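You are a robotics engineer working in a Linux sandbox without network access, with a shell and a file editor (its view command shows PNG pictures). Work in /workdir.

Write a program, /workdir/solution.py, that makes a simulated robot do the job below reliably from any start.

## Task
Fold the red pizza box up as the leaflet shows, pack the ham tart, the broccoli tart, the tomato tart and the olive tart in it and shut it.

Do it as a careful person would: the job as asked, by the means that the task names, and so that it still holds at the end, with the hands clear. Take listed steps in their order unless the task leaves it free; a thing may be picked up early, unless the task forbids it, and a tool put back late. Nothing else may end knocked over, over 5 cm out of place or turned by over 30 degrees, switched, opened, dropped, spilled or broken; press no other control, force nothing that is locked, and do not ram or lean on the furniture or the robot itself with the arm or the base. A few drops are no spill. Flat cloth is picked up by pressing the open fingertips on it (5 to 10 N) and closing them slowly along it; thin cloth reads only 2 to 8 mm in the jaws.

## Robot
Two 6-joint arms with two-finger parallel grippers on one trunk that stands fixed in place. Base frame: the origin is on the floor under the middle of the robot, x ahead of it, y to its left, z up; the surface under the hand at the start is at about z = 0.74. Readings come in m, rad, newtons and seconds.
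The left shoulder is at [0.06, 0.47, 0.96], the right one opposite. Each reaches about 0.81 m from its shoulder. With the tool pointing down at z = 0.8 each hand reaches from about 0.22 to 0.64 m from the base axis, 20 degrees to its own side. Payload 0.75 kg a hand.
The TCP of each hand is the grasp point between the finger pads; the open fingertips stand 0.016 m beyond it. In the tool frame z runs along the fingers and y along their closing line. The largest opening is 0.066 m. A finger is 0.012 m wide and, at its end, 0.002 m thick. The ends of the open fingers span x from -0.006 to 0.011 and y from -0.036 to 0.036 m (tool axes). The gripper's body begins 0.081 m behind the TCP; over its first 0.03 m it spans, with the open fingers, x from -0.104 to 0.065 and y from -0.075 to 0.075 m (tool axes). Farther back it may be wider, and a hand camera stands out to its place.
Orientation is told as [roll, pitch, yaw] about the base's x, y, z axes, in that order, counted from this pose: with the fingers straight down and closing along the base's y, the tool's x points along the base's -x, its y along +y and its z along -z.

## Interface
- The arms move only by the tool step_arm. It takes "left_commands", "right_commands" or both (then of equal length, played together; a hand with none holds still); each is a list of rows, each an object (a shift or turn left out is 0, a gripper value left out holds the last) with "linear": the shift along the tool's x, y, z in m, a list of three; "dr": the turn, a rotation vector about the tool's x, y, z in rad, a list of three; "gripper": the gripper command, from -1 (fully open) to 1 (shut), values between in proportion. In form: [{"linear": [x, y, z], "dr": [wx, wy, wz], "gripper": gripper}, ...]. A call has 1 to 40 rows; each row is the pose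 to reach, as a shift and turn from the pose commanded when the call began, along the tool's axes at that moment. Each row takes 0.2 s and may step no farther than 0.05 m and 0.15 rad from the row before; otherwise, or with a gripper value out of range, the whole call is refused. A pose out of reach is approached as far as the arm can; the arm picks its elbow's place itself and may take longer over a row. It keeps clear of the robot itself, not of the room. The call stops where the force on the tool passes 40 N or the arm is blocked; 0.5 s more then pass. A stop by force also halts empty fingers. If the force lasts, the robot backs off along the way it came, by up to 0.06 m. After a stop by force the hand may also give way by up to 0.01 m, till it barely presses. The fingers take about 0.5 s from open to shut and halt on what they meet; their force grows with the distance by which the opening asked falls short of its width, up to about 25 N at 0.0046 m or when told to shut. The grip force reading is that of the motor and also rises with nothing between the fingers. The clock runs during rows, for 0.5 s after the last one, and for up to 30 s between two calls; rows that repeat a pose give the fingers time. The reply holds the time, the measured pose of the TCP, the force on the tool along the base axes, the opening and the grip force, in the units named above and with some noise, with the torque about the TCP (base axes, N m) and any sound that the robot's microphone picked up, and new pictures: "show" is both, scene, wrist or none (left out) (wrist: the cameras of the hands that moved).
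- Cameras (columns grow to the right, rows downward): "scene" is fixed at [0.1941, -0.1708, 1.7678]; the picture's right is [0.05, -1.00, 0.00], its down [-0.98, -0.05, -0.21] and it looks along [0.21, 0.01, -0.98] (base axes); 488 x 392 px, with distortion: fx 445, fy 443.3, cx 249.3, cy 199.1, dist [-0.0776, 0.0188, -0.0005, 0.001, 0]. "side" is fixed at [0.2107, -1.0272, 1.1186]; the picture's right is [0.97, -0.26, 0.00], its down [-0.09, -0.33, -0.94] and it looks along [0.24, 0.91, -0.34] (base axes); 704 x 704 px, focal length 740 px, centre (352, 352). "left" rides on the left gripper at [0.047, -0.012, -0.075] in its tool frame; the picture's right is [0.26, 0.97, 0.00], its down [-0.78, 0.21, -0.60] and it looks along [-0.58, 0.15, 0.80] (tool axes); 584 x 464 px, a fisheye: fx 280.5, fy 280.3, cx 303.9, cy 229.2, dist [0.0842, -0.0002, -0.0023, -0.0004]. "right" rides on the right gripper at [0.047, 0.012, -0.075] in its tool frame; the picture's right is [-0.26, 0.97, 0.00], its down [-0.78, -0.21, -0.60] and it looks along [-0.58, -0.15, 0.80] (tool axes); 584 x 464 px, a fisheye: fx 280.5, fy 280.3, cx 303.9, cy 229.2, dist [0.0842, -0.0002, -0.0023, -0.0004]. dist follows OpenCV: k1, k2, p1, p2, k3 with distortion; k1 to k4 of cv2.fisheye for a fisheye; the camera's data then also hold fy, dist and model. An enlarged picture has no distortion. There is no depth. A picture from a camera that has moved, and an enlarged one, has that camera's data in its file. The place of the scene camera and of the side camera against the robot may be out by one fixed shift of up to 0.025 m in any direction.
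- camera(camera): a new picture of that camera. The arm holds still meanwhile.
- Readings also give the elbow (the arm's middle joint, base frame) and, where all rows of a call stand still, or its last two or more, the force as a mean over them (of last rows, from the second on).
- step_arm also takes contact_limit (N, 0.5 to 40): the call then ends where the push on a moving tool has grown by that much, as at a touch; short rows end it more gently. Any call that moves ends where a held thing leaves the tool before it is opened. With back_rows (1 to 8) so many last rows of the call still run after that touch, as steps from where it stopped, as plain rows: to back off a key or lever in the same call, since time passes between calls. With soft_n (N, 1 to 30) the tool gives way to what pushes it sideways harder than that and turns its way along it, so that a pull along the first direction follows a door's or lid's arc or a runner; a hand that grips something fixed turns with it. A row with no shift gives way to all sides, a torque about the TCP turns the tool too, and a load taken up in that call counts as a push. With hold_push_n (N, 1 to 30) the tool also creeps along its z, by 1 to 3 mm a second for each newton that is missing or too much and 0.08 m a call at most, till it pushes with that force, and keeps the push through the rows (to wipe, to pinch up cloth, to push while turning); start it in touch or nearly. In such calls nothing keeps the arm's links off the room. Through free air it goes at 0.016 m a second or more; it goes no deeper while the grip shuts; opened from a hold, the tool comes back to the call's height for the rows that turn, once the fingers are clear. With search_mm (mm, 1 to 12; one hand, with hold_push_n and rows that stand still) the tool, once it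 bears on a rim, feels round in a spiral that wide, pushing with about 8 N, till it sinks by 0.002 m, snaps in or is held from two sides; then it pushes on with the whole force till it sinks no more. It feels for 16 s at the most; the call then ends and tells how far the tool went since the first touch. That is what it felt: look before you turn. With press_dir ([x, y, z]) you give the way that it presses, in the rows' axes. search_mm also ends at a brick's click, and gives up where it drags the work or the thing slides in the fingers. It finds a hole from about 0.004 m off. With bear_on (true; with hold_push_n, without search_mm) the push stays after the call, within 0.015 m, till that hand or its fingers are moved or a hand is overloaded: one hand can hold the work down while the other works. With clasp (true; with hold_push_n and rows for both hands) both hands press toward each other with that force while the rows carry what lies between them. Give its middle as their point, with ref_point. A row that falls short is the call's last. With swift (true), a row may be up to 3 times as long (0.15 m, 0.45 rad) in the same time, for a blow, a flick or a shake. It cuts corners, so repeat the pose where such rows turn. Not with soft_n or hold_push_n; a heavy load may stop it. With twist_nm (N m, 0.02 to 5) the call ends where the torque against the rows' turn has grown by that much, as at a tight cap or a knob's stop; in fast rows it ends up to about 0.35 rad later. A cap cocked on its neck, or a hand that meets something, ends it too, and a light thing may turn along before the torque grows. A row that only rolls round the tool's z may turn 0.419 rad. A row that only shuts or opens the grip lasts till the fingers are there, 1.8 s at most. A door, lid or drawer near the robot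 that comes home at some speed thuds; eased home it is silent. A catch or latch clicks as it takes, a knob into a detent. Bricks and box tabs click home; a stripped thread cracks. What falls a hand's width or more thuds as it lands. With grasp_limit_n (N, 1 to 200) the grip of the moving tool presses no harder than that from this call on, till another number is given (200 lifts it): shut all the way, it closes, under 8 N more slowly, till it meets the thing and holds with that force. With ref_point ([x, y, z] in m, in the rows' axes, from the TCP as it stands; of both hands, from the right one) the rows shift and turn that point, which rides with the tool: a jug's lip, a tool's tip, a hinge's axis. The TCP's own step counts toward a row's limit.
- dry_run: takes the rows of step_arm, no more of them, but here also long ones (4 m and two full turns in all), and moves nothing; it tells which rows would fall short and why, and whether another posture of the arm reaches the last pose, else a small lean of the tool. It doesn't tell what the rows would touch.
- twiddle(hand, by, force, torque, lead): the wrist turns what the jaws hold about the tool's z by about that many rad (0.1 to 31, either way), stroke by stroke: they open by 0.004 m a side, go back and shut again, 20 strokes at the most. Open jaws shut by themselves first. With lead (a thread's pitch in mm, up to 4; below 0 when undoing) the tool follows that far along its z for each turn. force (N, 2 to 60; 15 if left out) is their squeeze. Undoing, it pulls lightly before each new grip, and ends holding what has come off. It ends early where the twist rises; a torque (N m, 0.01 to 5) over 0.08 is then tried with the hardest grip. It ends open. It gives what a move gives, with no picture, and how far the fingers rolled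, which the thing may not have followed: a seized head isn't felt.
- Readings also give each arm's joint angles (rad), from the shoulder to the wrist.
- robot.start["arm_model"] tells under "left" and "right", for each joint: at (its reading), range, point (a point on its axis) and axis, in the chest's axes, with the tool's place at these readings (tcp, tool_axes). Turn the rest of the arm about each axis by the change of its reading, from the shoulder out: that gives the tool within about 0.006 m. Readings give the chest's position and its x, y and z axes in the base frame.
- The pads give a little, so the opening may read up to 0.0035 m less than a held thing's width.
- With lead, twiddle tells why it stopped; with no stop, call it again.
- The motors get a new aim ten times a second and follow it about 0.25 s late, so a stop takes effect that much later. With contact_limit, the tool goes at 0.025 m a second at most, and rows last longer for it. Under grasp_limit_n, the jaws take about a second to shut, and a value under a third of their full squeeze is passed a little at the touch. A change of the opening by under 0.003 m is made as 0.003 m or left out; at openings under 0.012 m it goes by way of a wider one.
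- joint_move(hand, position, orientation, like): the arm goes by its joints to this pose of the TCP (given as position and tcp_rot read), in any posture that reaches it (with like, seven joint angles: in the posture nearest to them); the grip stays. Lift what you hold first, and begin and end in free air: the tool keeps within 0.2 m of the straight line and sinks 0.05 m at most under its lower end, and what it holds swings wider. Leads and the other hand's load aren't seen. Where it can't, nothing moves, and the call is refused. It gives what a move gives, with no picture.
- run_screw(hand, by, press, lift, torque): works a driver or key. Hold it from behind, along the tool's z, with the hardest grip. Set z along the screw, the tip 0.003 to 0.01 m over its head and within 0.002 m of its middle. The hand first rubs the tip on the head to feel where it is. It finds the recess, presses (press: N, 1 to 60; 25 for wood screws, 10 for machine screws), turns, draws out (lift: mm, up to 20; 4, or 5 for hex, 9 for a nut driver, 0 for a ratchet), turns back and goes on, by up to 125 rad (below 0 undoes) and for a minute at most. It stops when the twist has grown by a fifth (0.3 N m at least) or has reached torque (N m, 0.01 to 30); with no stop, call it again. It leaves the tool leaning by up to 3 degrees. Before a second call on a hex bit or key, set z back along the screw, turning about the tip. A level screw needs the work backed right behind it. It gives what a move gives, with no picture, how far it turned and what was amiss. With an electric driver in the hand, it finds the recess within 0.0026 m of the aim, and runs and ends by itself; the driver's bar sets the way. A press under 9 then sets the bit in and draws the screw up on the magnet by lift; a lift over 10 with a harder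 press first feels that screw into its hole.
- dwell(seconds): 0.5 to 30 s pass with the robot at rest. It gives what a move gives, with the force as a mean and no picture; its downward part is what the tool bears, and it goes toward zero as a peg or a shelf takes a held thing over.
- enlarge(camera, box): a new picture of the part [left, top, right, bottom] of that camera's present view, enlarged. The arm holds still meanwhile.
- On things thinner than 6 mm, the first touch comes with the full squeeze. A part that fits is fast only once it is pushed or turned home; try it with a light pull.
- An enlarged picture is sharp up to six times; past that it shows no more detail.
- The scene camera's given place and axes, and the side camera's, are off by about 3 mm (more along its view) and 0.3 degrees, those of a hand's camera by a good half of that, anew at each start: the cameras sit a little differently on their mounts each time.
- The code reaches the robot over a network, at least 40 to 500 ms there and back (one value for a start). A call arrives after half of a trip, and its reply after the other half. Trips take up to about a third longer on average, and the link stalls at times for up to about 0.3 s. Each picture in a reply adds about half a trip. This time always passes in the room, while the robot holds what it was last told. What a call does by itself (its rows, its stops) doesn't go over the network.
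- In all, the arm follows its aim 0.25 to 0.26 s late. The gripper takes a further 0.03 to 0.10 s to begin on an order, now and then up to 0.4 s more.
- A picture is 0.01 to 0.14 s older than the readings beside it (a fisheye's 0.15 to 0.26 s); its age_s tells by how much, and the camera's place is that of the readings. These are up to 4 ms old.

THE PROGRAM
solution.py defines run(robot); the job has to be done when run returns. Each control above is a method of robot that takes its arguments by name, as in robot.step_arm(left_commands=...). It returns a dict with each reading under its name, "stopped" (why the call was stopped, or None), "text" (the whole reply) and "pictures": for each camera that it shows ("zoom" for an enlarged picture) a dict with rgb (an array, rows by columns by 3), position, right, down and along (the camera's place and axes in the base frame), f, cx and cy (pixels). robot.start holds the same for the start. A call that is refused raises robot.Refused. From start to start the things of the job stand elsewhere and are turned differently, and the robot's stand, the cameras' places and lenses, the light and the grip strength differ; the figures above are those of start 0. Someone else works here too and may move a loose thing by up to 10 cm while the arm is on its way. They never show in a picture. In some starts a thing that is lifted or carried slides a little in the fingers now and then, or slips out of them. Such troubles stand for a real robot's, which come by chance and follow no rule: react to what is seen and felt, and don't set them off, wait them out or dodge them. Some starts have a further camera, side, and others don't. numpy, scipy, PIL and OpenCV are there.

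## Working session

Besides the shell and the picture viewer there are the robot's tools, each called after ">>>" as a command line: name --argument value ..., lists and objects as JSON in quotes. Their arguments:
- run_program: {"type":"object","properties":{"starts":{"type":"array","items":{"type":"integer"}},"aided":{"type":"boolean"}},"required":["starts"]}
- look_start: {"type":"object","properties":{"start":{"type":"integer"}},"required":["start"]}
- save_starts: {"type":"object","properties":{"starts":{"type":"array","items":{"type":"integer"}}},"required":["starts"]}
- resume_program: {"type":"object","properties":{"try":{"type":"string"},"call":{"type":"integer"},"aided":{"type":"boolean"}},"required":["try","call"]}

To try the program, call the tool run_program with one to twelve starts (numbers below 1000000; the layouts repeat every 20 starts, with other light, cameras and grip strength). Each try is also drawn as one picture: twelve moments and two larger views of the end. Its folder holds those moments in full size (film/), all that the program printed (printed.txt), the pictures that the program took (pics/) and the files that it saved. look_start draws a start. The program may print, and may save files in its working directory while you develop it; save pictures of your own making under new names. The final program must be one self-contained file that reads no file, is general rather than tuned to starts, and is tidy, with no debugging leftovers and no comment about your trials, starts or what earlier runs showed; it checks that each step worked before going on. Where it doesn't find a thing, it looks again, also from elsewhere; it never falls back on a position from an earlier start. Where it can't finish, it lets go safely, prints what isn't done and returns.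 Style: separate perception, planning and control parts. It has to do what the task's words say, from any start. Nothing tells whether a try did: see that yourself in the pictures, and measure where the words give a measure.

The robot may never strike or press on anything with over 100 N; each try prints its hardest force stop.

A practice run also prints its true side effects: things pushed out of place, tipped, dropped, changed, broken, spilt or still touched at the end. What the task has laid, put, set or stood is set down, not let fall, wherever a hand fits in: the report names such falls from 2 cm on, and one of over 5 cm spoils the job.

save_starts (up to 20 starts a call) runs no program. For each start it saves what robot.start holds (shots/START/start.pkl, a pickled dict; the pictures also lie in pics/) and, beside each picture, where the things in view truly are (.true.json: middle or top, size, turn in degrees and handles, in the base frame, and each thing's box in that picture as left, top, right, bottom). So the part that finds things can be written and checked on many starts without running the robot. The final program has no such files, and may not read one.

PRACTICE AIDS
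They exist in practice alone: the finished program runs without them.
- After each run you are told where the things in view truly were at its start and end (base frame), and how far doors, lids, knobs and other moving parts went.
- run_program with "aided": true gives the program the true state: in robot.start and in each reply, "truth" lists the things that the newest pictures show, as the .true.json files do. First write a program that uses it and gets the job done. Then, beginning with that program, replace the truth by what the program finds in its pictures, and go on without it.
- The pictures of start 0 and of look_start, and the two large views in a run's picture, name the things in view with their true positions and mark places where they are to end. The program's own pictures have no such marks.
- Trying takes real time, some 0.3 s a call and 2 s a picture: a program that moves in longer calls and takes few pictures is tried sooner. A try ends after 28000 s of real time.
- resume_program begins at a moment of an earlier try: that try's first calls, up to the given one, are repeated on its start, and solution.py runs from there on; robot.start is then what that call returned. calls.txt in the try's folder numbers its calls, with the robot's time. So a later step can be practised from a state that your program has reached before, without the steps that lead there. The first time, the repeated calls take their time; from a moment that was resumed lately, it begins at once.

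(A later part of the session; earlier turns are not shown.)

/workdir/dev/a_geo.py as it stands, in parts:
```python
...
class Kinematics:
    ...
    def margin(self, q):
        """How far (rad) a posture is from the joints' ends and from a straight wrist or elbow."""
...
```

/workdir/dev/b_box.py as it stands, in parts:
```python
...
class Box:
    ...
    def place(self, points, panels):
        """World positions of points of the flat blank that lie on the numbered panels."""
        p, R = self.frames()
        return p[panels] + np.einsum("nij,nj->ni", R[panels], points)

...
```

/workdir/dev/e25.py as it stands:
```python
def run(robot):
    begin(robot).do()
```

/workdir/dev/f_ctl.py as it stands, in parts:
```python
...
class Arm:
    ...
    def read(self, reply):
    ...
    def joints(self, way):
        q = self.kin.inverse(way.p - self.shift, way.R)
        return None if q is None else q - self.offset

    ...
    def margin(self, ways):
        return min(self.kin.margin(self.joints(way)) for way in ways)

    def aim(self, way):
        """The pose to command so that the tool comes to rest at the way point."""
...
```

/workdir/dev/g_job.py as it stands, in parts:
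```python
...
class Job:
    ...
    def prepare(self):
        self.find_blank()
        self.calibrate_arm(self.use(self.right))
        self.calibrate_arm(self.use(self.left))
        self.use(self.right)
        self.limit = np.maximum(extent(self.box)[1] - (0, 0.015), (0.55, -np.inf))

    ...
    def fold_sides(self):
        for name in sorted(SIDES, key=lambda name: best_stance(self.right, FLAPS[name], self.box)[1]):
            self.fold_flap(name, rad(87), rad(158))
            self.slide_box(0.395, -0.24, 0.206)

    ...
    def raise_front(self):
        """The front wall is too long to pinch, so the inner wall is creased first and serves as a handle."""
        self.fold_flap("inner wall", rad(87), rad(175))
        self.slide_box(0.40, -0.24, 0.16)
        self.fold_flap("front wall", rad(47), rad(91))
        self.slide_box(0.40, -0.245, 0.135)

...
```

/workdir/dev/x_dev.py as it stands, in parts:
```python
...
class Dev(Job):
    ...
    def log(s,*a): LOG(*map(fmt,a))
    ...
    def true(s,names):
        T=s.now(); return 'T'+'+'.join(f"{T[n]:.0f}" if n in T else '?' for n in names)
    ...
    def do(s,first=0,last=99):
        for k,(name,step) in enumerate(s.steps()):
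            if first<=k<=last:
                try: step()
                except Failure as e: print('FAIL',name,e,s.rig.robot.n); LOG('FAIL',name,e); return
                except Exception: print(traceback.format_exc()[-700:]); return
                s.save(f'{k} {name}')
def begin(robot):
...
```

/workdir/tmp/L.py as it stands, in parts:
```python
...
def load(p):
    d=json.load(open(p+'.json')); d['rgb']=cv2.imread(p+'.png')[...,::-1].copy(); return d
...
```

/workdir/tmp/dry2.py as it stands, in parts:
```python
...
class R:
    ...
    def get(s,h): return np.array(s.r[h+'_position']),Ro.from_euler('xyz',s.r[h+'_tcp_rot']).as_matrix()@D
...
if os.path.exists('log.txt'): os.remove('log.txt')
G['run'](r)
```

```bash
cd /workdir && sed -i 's/np.maximum(extent(self.box)\[1\] - (0, 0.015), (0.55, -np.inf))/np.maximum(extent(self.box)[1], (0.55, -np.inf))/; s/-0.24, 0.206)/-0.24, 0.22)/; s/-0.24, 0.16)/-0.24, 0.17)/' dev/g_job.py && ./mk e25.py && python3 - <<'EOF'
s=open('/workdir/tmp/dry2.py').read()
s=s.replace("G['run'](r)",'''import glob,json,inspect
T={}
for f in glob.glob(f'/workdir/shots/{sys.argv[1] if len(sys.argv)>1 else 0}/pics/*.true.json'):
    for t in json.load(open(f))['things']: T[t['name']]=t
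M={}; aim=G['Arm'].aim
def aim2(s,way):
    m=s.margin([way])
    if m<.05:
        f=sys._getframe(); k=''
        while f:
            if isinstance(f.f_locals.get('self'),G['Job']) and f.f_code.co_name not in('look','survey','stand'): k=f.f_code.co_name; break
            f=f.f_back
        k=s.side[0]+':'+k; M[k]=min(M.get(k,9),round(float(m),2))
    return aim(s,way)
G['Arm'].aim=aim2
sp=G['slide_path']; gaps=[]
def sp2(*a):
    P=sp(*a); g=9
    for b in P:
        pts=b.place(G['EDGE_POINTS'],G['EDGE_PANELS'])[:,:2]
        for n,t in T.items():
            if n.endswith('tart'): g=min(g,np.linalg.norm(pts-t['centre'][:2],axis=1).min()-.027)
    gaps.append((int(P[-1].p[1]*1000),int(g*1000))); return P
G['slide_path']=sp2
G['run'](r); print(sys.argv[1:],M,gaps[0],gaps[3:6])''')
open('/workdir/tmp/dry2.py','w').write(s)
EOF
for i in $(seq 0 19); do python3 tmp/dry2.py $i; done
```

```text
['0'] {'l:press_tabs': 0.05, 'l:let_go': 0.05} (-240, 3) [(-240, 59), (-245, 83), (-225, 103)]
['1'] {'r:lift_flap': -0.08, 'r:overfold_flap': -0.04} (-338, 85) [(-288, 93), (-253, 83), (-225, 92)]
['2'] {'r:lift_flap': -0.08, 'r:overfold_flap': -0.05} (-332, 52) [(-282, 64), (-247, 82), (-225, 68)]
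['3'] {'r:lift_flap': -0.06, 'r:overfold_flap': -0.06, 'l:press_tabs': 0.05, 'l:let_go': 0.05} (-240, 105) [(-240, 191), (-245, 217), (-225, 235)]
['4'] {'l:press_tabs': 0.05, 'l:let_go': 0.05} (-240, 75) [(-240, 127), (-245, 154), (-225, 171)]
['5'] {} (-267, 65) [(-240, 97), (-245, 123), (-225, 142)]
['6'] {'l:press_tabs': 0.05, 'l:let_go': 0.05} (-240, 67) [(-240, 141), (-245, 167), (-225, 187)]
['7'] {'l:press_tabs': 0.05, 'l:let_go': 0.05} (-240, 99) [(-240, 168), (-245, 194), (-225, 213)]
['8'] {} (-371, 55) [(-321, 48), (-286, 41), (-246, 48)]
['9'] {'l:park': -0.11} (-323, 55) [(-273, 52), (-245, 49), (-225, 66)]
['10'] {'l:press_tabs': 0.05, 'l:let_go': 0.05} (-240, 17) [(-240, 121), (-245, 153), (-225, 167)]
['11'] {'r:lift_flap': -0.06, 'r:overfold_flap': -0.06, 'l:press_tabs': 0.05, 'l:let_go': 0.05} (-240, 62) [(-240, 159), (-245, 185), (-225, 205)]
['12'] {} (-288, 101) [(-240, 107), (-245, 133), (-225, 150)]
['13'] {'r:lift_flap': -0.06, 'r:overfold_flap': -0.05} (-359, 150) [(-309, 153), (-274, 143), (-234, 139)]
['14'] {'r:lift_flap': -0.05, 'r:overfold_flap': -0.05, 'l:press_tabs': 0.05, 'l:let_go': 0.05} (-240, 69) [(-240, 161), (-245, 187), (-225, 207)]
['15'] {} (-248, 87) [(-240, 138), (-245, 167), (-225, 183)]
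['16'] {'r:lift_flap': -0.05, 'r:overfold_flap': -0.05, 'l:press_tabs': 0.05, 'l:let_go': 0.05} (-240, 10) [(-240, 74), (-245, 112), (-225, 120)]
['17'] {'r:lift_flap': -0.06, 'r:overfold_flap': -0.06, 'l:press_tabs': 0.05, 'l:let_go': 0.05} (-240, 85) [(-240, 180), (-245, 205), (-225, 226)]
['18'] {'l:press_tabs': 0.05, 'l:let_go': 0.05} (-240, 131) [(-240, 217), (-245, 248), (-225, 264)]
['19'] {} (-265, 57) [(-240, 91), (-245, 116), (-225, 137)]
```

```bash
cd /workdir && for i in 1 3 13; do python3 tmp/dry2.py $i; grep -E '^(==|slide)' tmp/dry/log.txt | grep -v ear | tr '\n' '|'; echo; done
```

```text
['1'] {'r:lift_flap': -0.08, 'r:overfold_flap': -0.04} (-338, 85) [(-288, 93), (-253, 83), (-225, 92)]
== right side -0.1 -1 0.0 0.3|slide right side -1 0.0 0.0 [ 395.  -338.2  739.8]|== left side 0 1 -8.0 0.5|== inner wall 0 1 0.0 0.0|slide left side 1 0.0 0.0 [ 400.  -288.2  739.8]|== front wall 0 1 0.0 0.0|slide left side 1 0.0 0.0 [ 400.  -253.2  739.8]|slide left side 1 0.0 0.0 [ 385.  -225.   739.8]|== left wing 0 1 15.0 0.8|== right wing 0 -1 0.0 0.1|== flap 0 -1 0.0 0.1|
['3'] {'r:lift_flap': -0.06, 'r:overfold_flap': -0.06, 'l:press_tabs': 0.05, 'l:let_go': 0.05} (-240, 105) [(-240, 191), (-245, 217), (-225, 235)]
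== right side 0 1 0.0 0.0|slide right side 1 0.0 0.1 [ 395.  -240.   739.7]|== left side 0 1 0.0 0.1|== inner wall 0 1 0.0 0.0|== front wall 0 1 0.0 0.0|slide left side 1 0.0 0.1 [ 385.  -225.   739.7]|== left wing 0 1 15.0 0.8|== right wing 0 -1 0.0 0.1|== flap 0 -1 0.0 0.1|
['13'] {'r:lift_flap': -0.06, 'r:overfold_flap': -0.05} (-359, 150) [(-309, 153), (-274, 143), (-234, 139)]
== right side -0.1 -1 0.0 0.3|slide right side -1 0.0 0.1 [ 395.  -359.8  740.4]|== left side 0 1 -8.0 0.5|== inner wall 0 1 0.0 0.0|slide left side 1 0.0 0.1 [ 400.  -309.8  740.4]|== front wall 0 1 0.0 0.0|slide left side 1 0.0 0.1 [ 400.  -274.8  740.4]|slide left side 1 0.0 0.1 [ 385.  -234.8  740.4]|== left wing 0 1 15.0 0.8|== right wing 0 -1 0.0 0.0|== flap 0 -1 0.0 0.1|
```

```bash
cd /workdir && sed -i 's/        k=s.side\[0\]+.:.+k; M/        if len(sys.argv)>2: print(k,f.f_lineno,getattr(f.f_locals.get("flap"),"name",""),s.joints(way).round(2).tolist(),way.p.round(3).tolist())\n&/' tmp/dry2.py && python3 tmp/dry2.py 3 v | grep -v "^press\|^let" | head -8
```

```text
lift_flap 1378 left side [0.61, 0.59, 1.91, -0.97, 0.36, 3.06] [0.486, -0.242, 0.765]
lift_flap 1381 left side [0.61, 0.56, 1.94, -1.02, 0.35, 3.11] [0.481, -0.246, 0.769]
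overfold_flap 1392 left side [0.64, 0.57, 1.97, -1.08, 0.35, -3.09] [0.469, -0.242, 0.763]
overfold_flap 1401 left side [0.64, 0.57, 1.96, -1.07, 0.35, -3.1] [0.47, -0.242, 0.763]
overfold_flap 1392 left side [0.65, 0.53, 1.99, -0.98, 0.36, 3.11] [0.457, -0.242, 0.768]
overfold_flap 1401 left side [0.66, 0.53, 2.01, -1.12, 0.35, -3.03] [0.456, -0.242, 0.769]
['3', 'v'] {'r:lift_flap': -0.06, 'r:overfold_flap': -0.06, 'l:press_tabs': 0.05, 'l:let_go': 0.05} (-240, 105) [(-240, 191), (-245, 217), (-225, 235)]
```

```bash
cd /workdir && python3 - <<'EOF'
s=open('dev/f_ctl.py').read()
s=s.replace('''        return min(self.kin.margin(self.joints(way)) for way in ways)
''','''        """The least room (rad) left in any joint along a path; below 0 if the arm can't follow it."""
        postures = [self.joints(way) for way in ways]
        room = min(map(self.kin.margin, postures))
        return -0.1 if room > 0 and np.ptp([q[5] for q in postures]) > np.pi else room
''')
open('dev/f_ctl.py','w').write(s)
EOF
./mk e25.py; for i in $(seq 0 19); do python3 tmp/dry2.py $i | sed "s/'l:press_tabs': 0.05, 'l:let_go': 0.05//" | cut -d'(' -f1 | tr '\n' ' '; grep -E '^==.*side' tmp/dry/log.txt | tr '\n' '|'; echo; done
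```

```text
['0'] {}  == left side 0.0 -1 0.0 0.2|== right side 0 1 0.0 0.1|
['1'] {}  == right side -0.1 -1 0.0 0.3|== left side 0 -1 -8.0 0.5|
['2'] {}  == right side 0 -1 0.0 0.1|== left side 0 -1 -8.0 0.5|
['3'] {}  == right side 0 1 0.0 0.0|== left side 0 -1 0.0 0.1|
['4'] {}  == left side 0 -1 0.0 0.1|== right side 0 1 0.0 0.1|
['5'] {}  == right side 0 1 0.0 0.1|== left side 0.0 -1 0.0 0.2|
['6'] {}  == left side 0 -1 0.0 0.1|== right side 0 1 0.0 0.1|
['7'] {}  == left side 0.1 -1 0.0 0.3|== right side 0 1 0.0 0.1|
['8'] {}  == right side -0.1 -1 0.0 0.3|== left side 0 -1 -8.0 0.5|
['9'] {'l:park': -0.11}  == left side 0.1 -1 0.0 0.3|== right side 0 -1 0.0 0.1|
['10'] {}  == left side 0 -1 -8.0 0.5|== right side 0 1 0.0 0.1|
['11'] {}  == right side 0 1 0.0 0.0|== left side 0 -1 0.0 0.1|
['12'] {}  == right side 0 1 0.0 0.1|== left side 0.1 -1 0.0 0.3|
['13'] {}  == right side -0.1 -1 0.0 0.3|== left side 0 -1 -8.0 0.5|
['14'] {}  == right side 0 1 0.0 0.0|== left side 0 -1 0.0 0.1|
['15'] {}  == left side 0.1 -1 0.0 0.4|== right side 0 -1 0.0 0.1|
['16'] {}  == right side 0 1 0.0 0.1|== left side 0 -1 0.0 0.1|
['17'] {}  == right side 0 1 0.0 0.1|== left side 0 -1 0.0 0.1|
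['18'] {}  == right side 0 1 0.0 0.1|== left side 0 -1 0.0 0.1|
['19'] {}  == right side 0 1 0.0 0.0|== left side 0.0 -1 0.0 0.2|
```

>>> run_program --starts '[1,3,8,13,16,29]' --aided true

```text
start 1: the program ran to its end; ended at 353 s after 166 calls; force stops 3, the hardest at 41 N; side effects: none; picture: runs/062_start1/film.png
truly, at the start (base frame, m): red pizza box middle [0.369, -0.335, 0.741], turned -160.0 degrees; ham tart middle [0.324, 0.122, 0.759], turned -82.0 degrees; red pizza box inside top [0.37, -0.336, 0.743], turned -160.0 degrees; broccoli tart middle [0.331, -0.017, 0.759], turned -22.0 degrees; tomato tart middle [0.492, 0.113, 0.758], turned -86.0 degrees; olive tart middle [0.435, -0.012, 0.759], turned -110.0 degrees; serving slate middle [0.392, 0.053, 0.744], turned -95.0 degrees; red pizza box front wall middle [0.329, -0.224, 0.741], turned to -0.0 degrees (shut 90.0, open 0.0); red pizza box wall top middle [0.318, -0.196, 0.741], turned to -0.0 degrees (shut 90.0, open 0.0); red pizza box inner wall middle [0.308, -0.168, 0.741], turned to -0.0 degrees (shut 90.0, open 0.0); red pizza box left front ear middle [0.435, -0.185, 0.741], turned to -0.0 degrees (shut 90.0, open 0.0); red pizza box right front ear middle [0.223, -0.263, 0.741], turned to -0.0 degrees (shut 90.0, open 0.0); red pizza box left side middle [0.476, -0.296, 0.741], turned to -0.0 degrees (shut 90.0, open 0.0); red pizza box right side middle [0.263, -0.374, 0.741], turned to -0.0 degrees (shut 90.0, open 0.0); red pizza box back wall middle [0.41, -0.446, 0.741], turned to -0.0 degrees (shut 90.0, open 0.0); small salt pot middle [0.43, 0.36, 0.766], turned 90.0 degrees
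truly, at the end (base frame, m): red pizza box middle [0.475, -0.31, 0.742], turned -166.0 degrees; ham tart middle [0.324, 0.122, 0.759], turned -82.0 degrees; red pizza box inside top [0.476, -0.312, 0.743], turned -166.0 degrees; broccoli tart middle [0.331, -0.017, 0.759], turned -22.0 degrees; tomato tart middle [0.492, 0.113, 0.758], turned -86.0 degrees; olive tart middle [0.435, -0.012, 0.759], turned -110.0 degrees; red pizza box right side middle [0.389, -0.332, 0.768], turned to 85.7 degrees (shut 90.0, open 0.0); red pizza box right back ear middle [0.414, -0.446, 0.768], turned to -7.6 degrees (shut 90.0, open 0.0); red pizza box right front ear middle [0.357, -0.219, 0.768], turned to -7.5 degrees (shut 90.0, open 0.0); red pizza box back wall middle [0.504, -0.425, 0.741], turned to -0.0 degrees (shut 90.0, open 0.0); red pizza box front wall middle [0.446, -0.195, 0.742], turned to 0.1 degrees (shut 90.0, open 0.0); small salt pot middle [0.43, 0.36, 0.766], turned 90.0 degrees; red pizza box right lid wing middle [0.433, -0.563, 0.742], turned to 0.0 degrees (shut 90.0, open 0.0); red pizza box wall top middle [0.439, -0.166, 0.742], turned to 0.2 degrees (shut 90.0, open 0.0); red pizza box left side middle [0.585, -0.282, 0.742], turned to 0.3 degrees (shut 90.0, open 0.0); red pizza box lid middle [0.532, -0.534, 0.741], turned to 0.0 degrees (shut 90.0, open 0.0)
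truly, parts that move: red pizza box front wall turns from 90 (shut) to 0 (open) degrees: -0 at the start, -0 to 0.3 on the way, 0.1 at the end; red pizza box wall top turns from 90 (shut) to 0 (open) degrees: -0 at the start, -0 to 0.4 on the way, 0.2 at the end; red pizza box inner wall turns from 90 (shut) to 0 (open) degrees: -0 at the start, -0 to 0.3 on the way, 0.3 at the end; red pizza box left front ear turns from 90 (shut) to 0 (open) degrees: -0 at the start, -0 to -0 on the way, -0 at the end; red pizza box right front ear turns from 90 (shut) to 0 (open) degrees: -0 at the start, -18.5 to 0.5 on the way, -7.5 at the end; red pizza box left side turns from 90 (shut) to 0 (open) degrees: -0 at the start, -0 to 0.3 on the way, 0.3 at the end; red pizza box right side turns from 90 (shut) to 0 (open) degrees: -0 at the start, -0 to 144.4 on the way, 85.7 at the end; red pizza box back wall turns from 90 (shut) to 0 (open) degrees: -0 at the start, -0 to 0.1 on the way, -0 at the end
FAIL fold the sides up the right side won't stay folded 166

start 3: the program ran to its end; ended at 2149 s after 874 calls; force stops 4, the hardest at 47 N; side effects: quiche box lid is still touched; picture: runs/062_start3/film.png
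truly, at the start (base frame, m): red pizza box middle [0.409, -0.199, 0.741], turned 141.0 degrees; ham tart middle [0.411, 0.237, 0.759], turned 84.0 degrees; red pizza box inside top [0.408, -0.201, 0.743], turned 141.0 degrees; broccoli tart middle [0.388, 0.155, 0.759], turned -6.0 degrees; tomato tart middle [0.499, 0.227, 0.759], turned -136.0 degrees; olive tart middle [0.457, 0.129, 0.759], turned -88.0 degrees; red pizza box right side middle [0.321, -0.129, 0.741], turned to 0.0 degrees (shut 90.0, open 0.0); red pizza box right front ear middle [0.395, -0.037, 0.741], turned to -0.0 degrees (shut 90.0, open 0.0); red pizza box right back ear middle [0.247, -0.22, 0.741], turned to 0.0 degrees (shut 90.0, open 0.0); red pizza box front wall middle [0.483, -0.107, 0.741], turned to -0.0 degrees (shut 90.0, open 0.0); red pizza box back wall middle [0.335, -0.292, 0.741], turned to -0.0 degrees (shut 90.0, open 0.0); red pizza box wall top middle [0.502, -0.084, 0.741], turned to -0.0 degrees (shut 90.0, open 0.0); red pizza box inner wall middle [0.52, -0.061, 0.741], turned to -0.0 degrees (shut 90.0, open 0.0); serving slate middle [0.45, 0.188, 0.744], turned -96.0 degrees; red pizza box left side middle [0.497, -0.27, 0.741], turned to -0.0 degrees (shut 90.0, open 0.0); red pizza box right lid wing middle [0.182, -0.318, 0.741], turned to 0.0 degrees (shut 90.0, open 0.0)
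truly, at the end (base frame, m): red pizza box middle [0.346, -0.201, 0.82], turned 179.0 degrees; ham tart middle [0.344, -0.188, 0.823], turned -29.0 degrees; red pizza box inside top [0.346, -0.2, 0.822], turned 179.0 degrees; broccoli tart middle [0.406, -0.161, 0.779], turned 2.0 degrees; tomato tart middle [0.291, -0.159, 0.777], turned 140.0 degrees; olive tart middle [0.35, -0.16, 0.778], turned -149.0 degrees; red pizza box lid middle [0.343, -0.223, 1.025], turned to 44.4 degrees (shut 90.0, open 0.0); red pizza box back wall middle [0.344, -0.256, 0.923], turned to 15.8 degrees (shut 90.0, open 0.0); red pizza box right lid wing middle [0.258, -0.202, 1.017], turned to 82.2 degrees (shut 90.0, open 0.0); red pizza box right back ear middle [0.286, -0.226, 0.913], turned to 78.0 degrees (shut 90.0, open 0.0); red pizza box left lid wing middle [0.425, -0.204, 1.019], turned to 91.4 degrees (shut 90.0, open 0.0); red pizza box left back ear middle [0.402, -0.228, 0.913], turned to 81.3 degrees (shut 90.0, open 0.0); red pizza box wall top middle [0.348, -0.108, 0.773], turned to 81.5 degrees (shut 90.0, open 0.0); red pizza box lid flap middle [0.343, -0.16, 1.105], turned to 51.1 degrees (shut 90.0, open 0.0); red pizza box left side middle [0.433, -0.179, 0.835], turned to 89.0 degrees (shut 90.0, open 0.0); red pizza box left front ear middle [0.405, -0.132, 0.76], turned to 89.6 degrees (shut 90.0, open 0.0)
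truly, parts that move: red pizza box right side turns from 90 (shut) to 0 (open) degrees: 0 at the start, 0 to 150.9 on the way, 88.8 at the end; red pizza box right front ear turns from 90 (shut) to 0 (open) degrees: -0 at the start, -45.1 to 133.6 on the way, 89.7 at the end; red pizza box right back ear turns from 90 (shut) to 0 (open) degrees: 0 at the start, -45 to 130.7 on the way, 78 at the end; red pizza box front wall turns from 90 (shut) to 0 (open) degrees: -0 at the start, -0.1 to 93.1 on the way, 89.5 at the end; red pizza box back wall turns from 90 (shut) to 0 (open) degrees: -0 at the start, -1.8 to 36.5 on the way, 15.8 at the end; red pizza box wall top turns from 90 (shut) to 0 (open) degrees: -0 at the start, -2.5 to 82.9 on the way, 81.5 at the end; red pizza box inner wall turns from 90 (shut) to 0 (open) degrees: -0 at the start, -0 to 155 on the way, 97.6 at the end; red pizza box left side turns from 90 (shut) to 0 (open) degrees: -0 at the start, -0 to 148.3 on the way, 89 at the end
FAIL shut the lid the left hand can't reach that far 874

start 8: the program ran to its end; ended at 1330 s after 588 calls; force stops 0; side effects: quiche box front is still touched; quiche box inner is still touched; picture: runs/062_start8/film.png
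truly, at the start (base frame, m): red pizza box middle [0.369, -0.369, 0.741], turned -169.0 degrees; ham tart middle [0.44, 0.04, 0.759], turned -80.0 degrees; red pizza box inside top [0.369, -0.371, 0.743], turned -169.0 degrees; broccoli tart middle [0.357, 0.069, 0.756], turned -11.0 degrees; tomato tart middle [0.525, 0.048, 0.759], turned 177.0 degrees; olive tart middle [0.539, -0.119, 0.756], turned -84.0 degrees; red pizza box front wall middle [0.346, -0.253, 0.741], turned to -0.0 degrees (shut 90.0, open 0.0); red pizza box left side middle [0.48, -0.348, 0.741], turned to 0.0 degrees (shut 90.0, open 0.0); red pizza box wall top middle [0.341, -0.224, 0.741], turned to -0.0 degrees (shut 90.0, open 0.0); red pizza box right side middle [0.258, -0.391, 0.741], turned to 0.0 degrees (shut 90.0, open 0.0); red pizza box left front ear middle [0.457, -0.232, 0.741], turned to -0.0 degrees (shut 90.0, open 0.0); red pizza box inner wall middle [0.335, -0.195, 0.741], turned to -0.0 degrees (shut 90.0, open 0.0); red pizza box right front ear middle [0.236, -0.275, 0.741], turned to -0.0 degrees (shut 90.0, open 0.0); red pizza box back wall middle [0.391, -0.485, 0.741], turned to -0.0 degrees (shut 90.0, open 0.0); red pizza box left back ear middle [0.502, -0.463, 0.741], turned to 0.0 degrees (shut 90.0, open 0.0); red pizza box right back ear middle [0.28, -0.506, 0.741], turned to 0.0 degrees (shut 90.0, open 0.0)
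truly, at the end (base frame, m): red pizza box middle [0.408, -0.305, 0.742], turned 180.0 degrees; ham tart middle [0.44, 0.04, 0.759], turned -80.0 degrees; red pizza box inside top [0.408, -0.307, 0.743], turned 180.0 degrees; broccoli tart middle [0.357, 0.069, 0.756], turned -11.0 degrees; tomato tart middle [0.525, 0.048, 0.759], turned 177.0 degrees; olive tart middle [0.539, -0.119, 0.756], turned -84.0 degrees; red pizza box left front ear middle [0.467, -0.217, 0.769], turned to 89.9 degrees (shut 90.0, open 0.0); red pizza box inner wall middle [0.409, -0.22, 0.771], turned to 117.6 degrees (shut 90.0, open 0.0); red pizza box front wall middle [0.409, -0.214, 0.768], turned to 90.4 degrees (shut 90.0, open 0.0); red pizza box wall top middle [0.409, -0.217, 0.796], turned to 62.1 degrees (shut 90.0, open 0.0); red pizza box left side middle [0.496, -0.306, 0.768], turned to 88.2 degrees (shut 90.0, open 0.0); red pizza box right front ear middle [0.351, -0.217, 0.769], turned to 89.9 degrees (shut 90.0, open 0.0); red pizza box right side middle [0.321, -0.305, 0.768], turned to 88.0 degrees (shut 90.0, open 0.0); red pizza box left back ear middle [0.466, -0.4, 0.769], turned to 77.9 degrees (shut 90.0, open 0.0); serving slate middle [0.46, -0.015, 0.744], turned -90.0 degrees; red pizza box right back ear middle [0.349, -0.397, 0.769], turned to 81.5 degrees (shut 90.0, open 0.0)
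truly, parts that move: red pizza box front wall turns from 90 (shut) to 0 (open) degrees: -0 at the start, -0.4 to 90.7 on the way, 90.4 at the end; red pizza box left side turns from 90 (shut) to 0 (open) degrees: 0 at the start, 0 to 146.2 on the way, 88.2 at the end; red pizza box wall top turns from 90 (shut) to 0 (open) degrees: -0 at the start, -1.1 to 65.2 on the way, 62.1 at the end; red pizza box right side turns from 90 (shut) to 0 (open) degrees: 0 at the start, 0 to 145 on the way, 88 at the end; red pizza box left front ear turns from 90 (shut) to 0 (open) degrees: -0 at the start, -23.2 to 134.6 on the way, 89.9 at the end; red pizza box inner wall turns from 90 (shut) to 0 (open) degrees: -0 at the start, -8.8 to 155.2 on the way, 117.6 at the end; red pizza box right front ear turns from 90 (shut) to 0 (open) degrees: -0 at the start, -24.6 to 139.4 on the way, 89.9 at the end; red pizza box back wall turns from 90 (shut) to 0 (open) degrees: -0 at the start, -0.3 to 1.2 on the way, 0.8 at the end
FAIL lock the inner wall the left hand can't reach that far 588

start 13: the program ran to its end; ended at 1978 s after 818 calls; force stops 2, the hardest at 46 N; side effects: none; picture: runs/062_start13/film.png
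truly, at the start (base frame, m): red pizza box middle [0.372, -0.349, 0.741], turned -162.0 degrees; ham tart middle [0.396, 0.18, 0.759], turned -138.0 degrees; red pizza box inside top [0.372, -0.35, 0.743], turned -162.0 degrees; broccoli tart middle [0.322, 0.083, 0.758], turned 23.0 degrees; tomato tart middle [0.507, 0.16, 0.759], turned -53.0 degrees; olive tart middle [0.491, 0.022, 0.759], turned 83.0 degrees; serving slate middle [0.43, 0.11, 0.744], turned -109.0 degrees; red pizza box wall top middle [0.325, -0.208, 0.741], turned to -0.0 degrees (shut 90.0, open 0.0); red pizza box front wall middle [0.335, -0.236, 0.741], turned to -0.0 degrees (shut 90.0, open 0.0); red pizza box inner wall middle [0.316, -0.18, 0.741], turned to -0.0 degrees (shut 90.0, open 0.0); red pizza box left front ear middle [0.442, -0.202, 0.741], turned to -0.0 degrees (shut 90.0, open 0.0); red pizza box right front ear middle [0.228, -0.272, 0.741], turned to -0.0 degrees (shut 90.0, open 0.0); red pizza box left side middle [0.479, -0.313, 0.741], turned to -0.0 degrees (shut 90.0, open 0.0); red pizza box right side middle [0.264, -0.384, 0.741], turned to -0.0 degrees (shut 90.0, open 0.0); box leaflet middle [0.673, -0.238, 0.873], turned -95.0 degrees; small salt pot middle [0.43, 0.41, 0.766], turned 90.0 degrees
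truly, at the end (base frame, m): red pizza box middle [0.382, -0.214, 0.741], turned 178.0 degrees; ham tart middle [0.381, -0.266, 0.754], turned -109.0 degrees; red pizza box inside top [0.382, -0.215, 0.743], turned 178.0 degrees; broccoli tart middle [0.428, -0.217, 0.754], turned 139.0 degrees; tomato tart middle [0.339, -0.221, 0.754], turned -130.0 degrees; olive tart middle [0.383, -0.181, 0.754], turned 34.0 degrees; red pizza box lid middle [0.382, -0.221, 0.791], turned to 94.4 degrees (shut 90.0, open 0.0); red pizza box right back ear middle [0.323, -0.301, 0.768], turned to 89.5 degrees (shut 90.0, open 0.0); red pizza box back wall middle [0.38, -0.306, 0.768], turned to 87.7 degrees (shut 90.0, open 0.0); red pizza box right lid wing middle [0.3, -0.216, 0.77], turned to 90.2 degrees (shut 90.0, open 0.0); red pizza box right side middle [0.296, -0.211, 0.768], turned to 89.7 degrees (shut 90.0, open 0.0); red pizza box left back ear middle [0.437, -0.304, 0.768], turned to 89.5 degrees (shut 90.0, open 0.0); red pizza box wall top middle [0.385, -0.125, 0.795], turned to 86.9 degrees (shut 90.0, open 0.0); red pizza box left lid wing middle [0.465, -0.22, 0.77], turned to 88.0 degrees (shut 90.0, open 0.0); red pizza box left side middle [0.469, -0.216, 0.768], turned to 89.7 degrees (shut 90.0, open 0.0); red pizza box right front ear middle [0.328, -0.124, 0.768], turned to 89.6 degrees (shut 90.0, open 0.0)
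truly, parts that move: red pizza box wall top turns from 90 (shut) to 0 (open) degrees: -0 at the start, -2 to 86.9 on the way, 86.9 at the end; red pizza box front wall turns from 90 (shut) to 0 (open) degrees: -0 at the start, -0.1 to 92.9 on the way, 89.5 at the end; red pizza box inner wall turns from 90 (shut) to 0 (open) degrees: -0 at the start, -0 to 155 on the way, 92.4 at the end; red pizza box left front ear turns from 90 (shut) to 0 (open) degrees: -0 at the start, -38.9 to 135.4 on the way, 89.6 at the end; red pizza box right front ear turns from 90 (shut) to 0 (open) degrees: -0 at the start, -27.9 to 139.9 on the way, 89.6 at the end; red pizza box left side turns from 90 (shut) to 0 (open) degrees: -0 at the start, -0 to 149.3 on the way, 89.7 at the end; red pizza box right side turns from 90 (shut) to 0 (open) degrees: -0 at the start, -0 to 146.7 on the way, 89.7 at the end; red pizza box back wall turns from 90 (shut) to 0 (open) degrees: -0 at the start, -0.3 to 90.5 on the way, 87.7 at the end

start 16: the program ran to its end; ended at 2102 s after 811 calls; force stops 6, the hardest at 50 N; side effects: none; picture: runs/062_start16/film.png
truly, at the start (base frame, m): red pizza box middle [0.419, -0.224, 0.741], turned 166.0 degrees; ham tart middle [0.411, 0.108, 0.759], turned 107.0 degrees; red pizza box inside top [0.418, -0.226, 0.743], turned 166.0 degrees; broccoli tart middle [0.418, 0.011, 0.759], turned -1.0 degrees; tomato tart middle [0.576, 0.159, 0.757], turned -110.0 degrees; olive tart middle [0.576, 0.024, 0.758], turned -46.0 degrees; red pizza box back wall middle [0.391, -0.339, 0.741], turned to -0.0 degrees (shut 90.0, open 0.0); red pizza box left side middle [0.529, -0.251, 0.741], turned to 0.0 degrees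 (shut 90.0, open 0.0); red pizza box right side middle [0.309, -0.198, 0.741], turned to 0.0 degrees (shut 90.0, open 0.0); red pizza box left back ear middle [0.501, -0.365, 0.741], turned to 0.0 degrees (shut 90.0, open 0.0); red pizza box right back ear middle [0.281, -0.312, 0.741], turned to 0.0 degrees (shut 90.0, open 0.0); red pizza box front wall middle [0.446, -0.109, 0.741], turned to -0.0 degrees (shut 90.0, open 0.0); red pizza box wall top middle [0.453, -0.08, 0.741], turned to -0.0 degrees (shut 90.0, open 0.0); red pizza box left front ear middle [0.556, -0.136, 0.741], turned to -0.0 degrees (shut 90.0, open 0.0); red pizza box right front ear middle [0.336, -0.084, 0.741], turned to -0.0 degrees (shut 90.0, open 0.0); red pizza box lid middle [0.365, -0.449, 0.741], turned to 0.0 degrees (shut 90.0, open 0.0)
truly, at the end (base frame, m): red pizza box middle [0.385, -0.209, 0.741], turned 179.0 degrees; ham tart middle [0.381, -0.259, 0.754], turned -15.0 degrees; red pizza box inside top [0.385, -0.21, 0.743], turned 179.0 degrees; broccoli tart middle [0.426, -0.216, 0.754], turned -18.0 degrees; tomato tart middle [0.339, -0.216, 0.754], turned 173.0 degrees; olive tart middle [0.379, -0.177, 0.754], turned -125.0 degrees; red pizza box lid middle [0.385, -0.216, 0.791], turned to 94.4 degrees (shut 90.0, open 0.0); red pizza box right back ear middle [0.327, -0.296, 0.768], turned to 89.5 degrees (shut 90.0, open 0.0); red pizza box back wall middle [0.384, -0.301, 0.768], turned to 87.7 degrees (shut 90.0, open 0.0); red pizza box right lid wing middle [0.303, -0.212, 0.77], turned to 89.6 degrees (shut 90.0, open 0.0); red pizza box right side middle [0.298, -0.208, 0.768], turned to 89.7 degrees (shut 90.0, open 0.0); red pizza box left back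 ear middle [0.441, -0.298, 0.768], turned to 89.5 degrees (shut 90.0, open 0.0); red pizza box wall top middle [0.386, -0.12, 0.795], turned to 79.0 degrees (shut 90.0, open 0.0); red pizza box left lid wing middle [0.466, -0.214, 0.77], turned to 92.8 degrees (shut 90.0, open 0.0); red pizza box right front ear middle [0.329, -0.12, 0.768], turned to 89.6 degrees (shut 90.0, open 0.0); red pizza box left side middle [0.472, -0.209, 0.768], turned to 89.7 degrees (shut 90.0, open 0.0)
truly, parts that move: red pizza box back wall turns from 90 (shut) to 0 (open) degrees: -0 at the start, -1.2 to 90.5 on the way, 87.7 at the end; red pizza box left side turns from 90 (shut) to 0 (open) degrees: 0 at the start, 0 to 149.3 on the way, 89.7 at the end; red pizza box right side turns from 90 (shut) to 0 (open) degrees: 0 at the start, 0 to 150.6 on the way, 89.7 at the end; red pizza box left back ear turns from 90 (shut) to 0 (open) degrees: 0 at the start, -38.8 to 136.9 on the way, 89.5 at the end; red pizza box right back ear turns from 90 (shut) to 0 (open) degrees: 0 at the start, -43.9 to 134.2 on the way, 89.5 at the end; red pizza box front wall turns from 90 (shut) to 0 (open) degrees: -0 at the start, -0.1 to 90.6 on the way, 89.6 at the end; red pizza box wall top turns from 90 (shut) to 0 (open) degrees: -0 at the start, -2.6 to 81.9 on the way, 79 at the end; red pizza box left front ear turns from 90 (shut) to 0 (open) degrees: -0 at the start, -38.8 to 136.6 on the way, 89.6 at the end

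start 29: the program ran to its end; ended at 1475 s after 659 calls; force stops 4, the hardest at 46 N; side effects: none; picture: runs/062_start29/film.png
truly, at the start (base frame, m): red pizza box middle [0.339, -0.308, 0.741], turned 175.0 degrees; ham tart middle [0.313, 0.109, 0.757], turned 82.0 degrees; red pizza box inside top [0.339, -0.31, 0.743], turned 175.0 degrees; broccoli tart middle [0.365, 0.007, 0.759], turned 158.0 degrees; tomato tart middle [0.402, 0.107, 0.759], turned 16.0 degrees; olive tart middle [0.51, -0.047, 0.756], turned 122.0 degrees; red pizza box back wall middle [0.329, -0.426, 0.741], turned to -0.0 degrees (shut 90.0, open 0.0); red pizza box left side middle [0.452, -0.317, 0.741], turned to 0.0 degrees (shut 90.0, open 0.0); red pizza box right side middle [0.226, -0.299, 0.741], turned to 0.0 degrees (shut 90.0, open 0.0); red pizza box front wall middle [0.348, -0.19, 0.741], turned to -0.0 degrees (shut 90.0, open 0.0); red pizza box left back ear middle [0.442, -0.434, 0.741], turned to 0.0 degrees (shut 90.0, open 0.0); red pizza box right back ear middle [0.217, -0.416, 0.741], turned to 0.0 degrees (shut 90.0, open 0.0); red pizza box wall top middle [0.351, -0.16, 0.741], turned to -0.0 degrees (shut 90.0, open 0.0); red pizza box left front ear middle [0.461, -0.2, 0.741], turned to -0.0 degrees (shut 90.0, open 0.0); red pizza box right front ear middle [0.236, -0.182, 0.741], turned to -0.0 degrees (shut 90.0, open 0.0); red pizza box inner wall middle [0.353, -0.131, 0.741], turned to -0.0 degrees (shut 90.0, open 0.0)
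truly, at the end (base frame, m): red pizza box middle [0.361, -0.216, 0.742], turned 175.0 degrees; ham tart middle [0.313, 0.109, 0.757], turned 82.0 degrees; red pizza box inside top [0.361, -0.218, 0.743], turned 175.0 degrees; broccoli tart middle [0.365, 0.007, 0.759], turned 158.0 degrees; tomato tart middle [0.402, 0.107, 0.759], turned 16.0 degrees; olive tart middle [0.51, -0.047, 0.756], turned 122.0 degrees; red pizza box right lid wing middle [0.238, -0.441, 0.742], turned to 0.3 degrees (shut 90.0, open 0.0); red pizza box right back ear middle [0.295, -0.304, 0.768], turned to 78.7 degrees (shut 90.0, open 0.0); red pizza box lid middle [0.34, -0.446, 0.741], turned to 0.0 degrees (shut 90.0, open 0.0); red pizza box back wall middle [0.35, -0.334, 0.742], turned to -0.0 degrees (shut 90.0, open 0.0); red pizza box left lid wing middle [0.42, -0.457, 0.762], turned to 94.2 degrees (shut 90.0, open 0.0); red pizza box lid flap middle [0.331, -0.554, 0.742], turned to 0.1 degrees (shut 90.0, open 0.0); red pizza box left back ear middle [0.41, -0.314, 0.768], turned to 79.5 degrees (shut 90.0, open 0.0); small salt pot middle [0.43, 0.36, 0.766], turned 90.0 degrees; red pizza box right side middle [0.275, -0.208, 0.768], turned to 90.4 degrees (shut 90.0, open 0.0); brunch quiche middle [0.365, 0.435, 0.751], turned 110.0 degrees
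truly, parts that move: red pizza box back wall turns from 90 (shut) to 0 (open) degrees: -0 at the start, -1 to 0.2 on the way, -0 at the end; red pizza box left side turns from 90 (shut) to 0 (open) degrees: 0 at the start, 0 to 146.7 on the way, 90 at the end; red pizza box right side turns from 90 (shut) to 0 (open) degrees: 0 at the start, 0 to 150.2 on the way, 90.4 at the end; red pizza box front wall turns from 90 (shut) to 0 (open) degrees: -0 at the start, -0.1 to 90.6 on the way, 89.6 at the end; red pizza box left back ear turns from 90 (shut) to 0 (open) degrees: 0 at the start, -27.9 to 135.8 on the way, 79.5 at the end; red pizza box right back ear turns from 90 (shut) to 0 (open) degrees: 0 at the start, -42.5 to 134.5 on the way, 78.7 at the end; red pizza box wall top turns from 90 (shut) to 0 (open) degrees: -0 at the start, -3 to 81.6 on the way, 79.9 at the end; red pizza box left front ear turns from 90 (shut) to 0 (open) degrees: -0 at the start, -27.9 to 138.2 on the way, 89.6 at the end
FAIL fold the wings and the flap the right wing won't stay folded 659
```

```bash
cd /workdir
ls runs/062_start1 | head -5; cut -c1-150 runs/062_start1/log.txt | head -60
```

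```text
calls.txt
ck_34.pkl
film
film.png
log.txt
cal right [226, 224, 98, 276, 154, 231] 0.5 [-0.5  0.4 -0.9  2.8  2.2 -0. ] [-0.  -0.  -2.9] [-2.2 -0.3 -2.2]
cal left [212, 283, 236, 273, 240, 312] 0.2 [ 0.   0.7 -0.6 -0.7  1.4  0.2] [-4.7  5.1  4.9] [-0.4  1.  -0.2]
## 0 find the blank call 34 t 71
== right side -0.0 -1 -8.0 0.6
  saw#36 n187 0.84 [ 365.1 -330. ] z-0.2 h20.6 [-4.  5.] 
lift w 63.6 58.0 47.6 T0
  saw#48 n185 0.83 [ 367.8 -329.6] z0.2 h20.4 [-4.  4.] rs:0 rfe:0 rbe:0
lift w 63.6 58.4 48.2 T3
  saw#60 n188 0.84 [ 368.4 -329. ] z0.5 h20.7 [-5.  5.] rs:3 rfe:0 rbe:0
lift w 63.2 58.4 48.8 T5
  saw#72 n184 0.84 [ 373.3 -326. ] z0.7 h20.6 [-5.  5.] rs:4 rfe:-0 rbe:0
lift w 63.1 55.6 43.6 T5
  saw#83 n185 0.84 [ 384.6 -323.6] z0.9 h19.9 [-5.  5.] rs:5 rfe:-0 rbe:0
lift w 63.1 54.8 46.4 T40
  saw#95 n179 0.82 [ 397.1 -322.7] z1.0 h19.1 [-6.  4.] rs:14 rfe:-0 rbe:0
lift w 62.7 55.4 47.6 T51
  saw#105 n162 0.74 [ 407.4 -322.8] z1.2 h18.3 [-7.  5.] rs:22 rfe:-0 rbe:0
lift w 62.5 55.8 48.8 T66
  saw#114 n173 0.78 [ 411.2 -322.6] z1.3 h18.2 [-6.  4.] rs:31 rfe:-0 rbe:0
over 19.6 125.0 w 13.7 12.6 0.0 a 1.0 -2.7 F 16.3 T108
  saw#125 n118 0.61 [ 428.  -317.2] z1.2 h17.1 [-5.  5.] rs:54 rfe:-0 rbe:0
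over 35.2 158.0 w 13.8 16.8 8.9 a 3.4 -1.5 F 26.7 T139
dwelt T140
  saw#135 n161 0.90 [ 437.9 -314. ] z1.1 h16.6 [-4.  5.] rs:83 rfe:0 rbe:0
   !! 140 ['stopped in row 28 (right hand): the force on the tool passed its limit at 41 N (the readings are from after the stop); the comma
over 45.0 164.7 w 13.3 15.0 5.9 a 8.6 3.6 F 8.7 T144
  saw#144 n129 0.91 [ 448.7 -310.9] z1.0 h15.7 [-4.  5.] rs:84 rfe:-5 rbe:-5
   !! 150 ['stopped in row 28 (right hand): the force on the tool passed its limit at 41 N (the readings are from after the stop); the comma
over 45.0 164.7 w 13.3 26.4 0.1 a 0.3 0.2 F 2.1 T137
  saw#154 n132 0.91 [ 458.2 -308.1] z0.9 h15.5 [-4.  5.] rs:85 rfe:-7 rbe:-7
   !! 162 ['stopped in row 27 (right hand): the force on the tool passed its limit at 40 N (the readings are from after the stop); the comma
over 45.0 164.7 w 13.3 27.0 0.0 a 2.3 -1.2 F 7.0 T133
  saw#166 n121 0.87 [ 470.3 -305. ] z0.8 h14.8 [-5.  5.] rs:86 rfe:-8 rbe:-8
FAIL fold the sides up the right side won't stay folded
```

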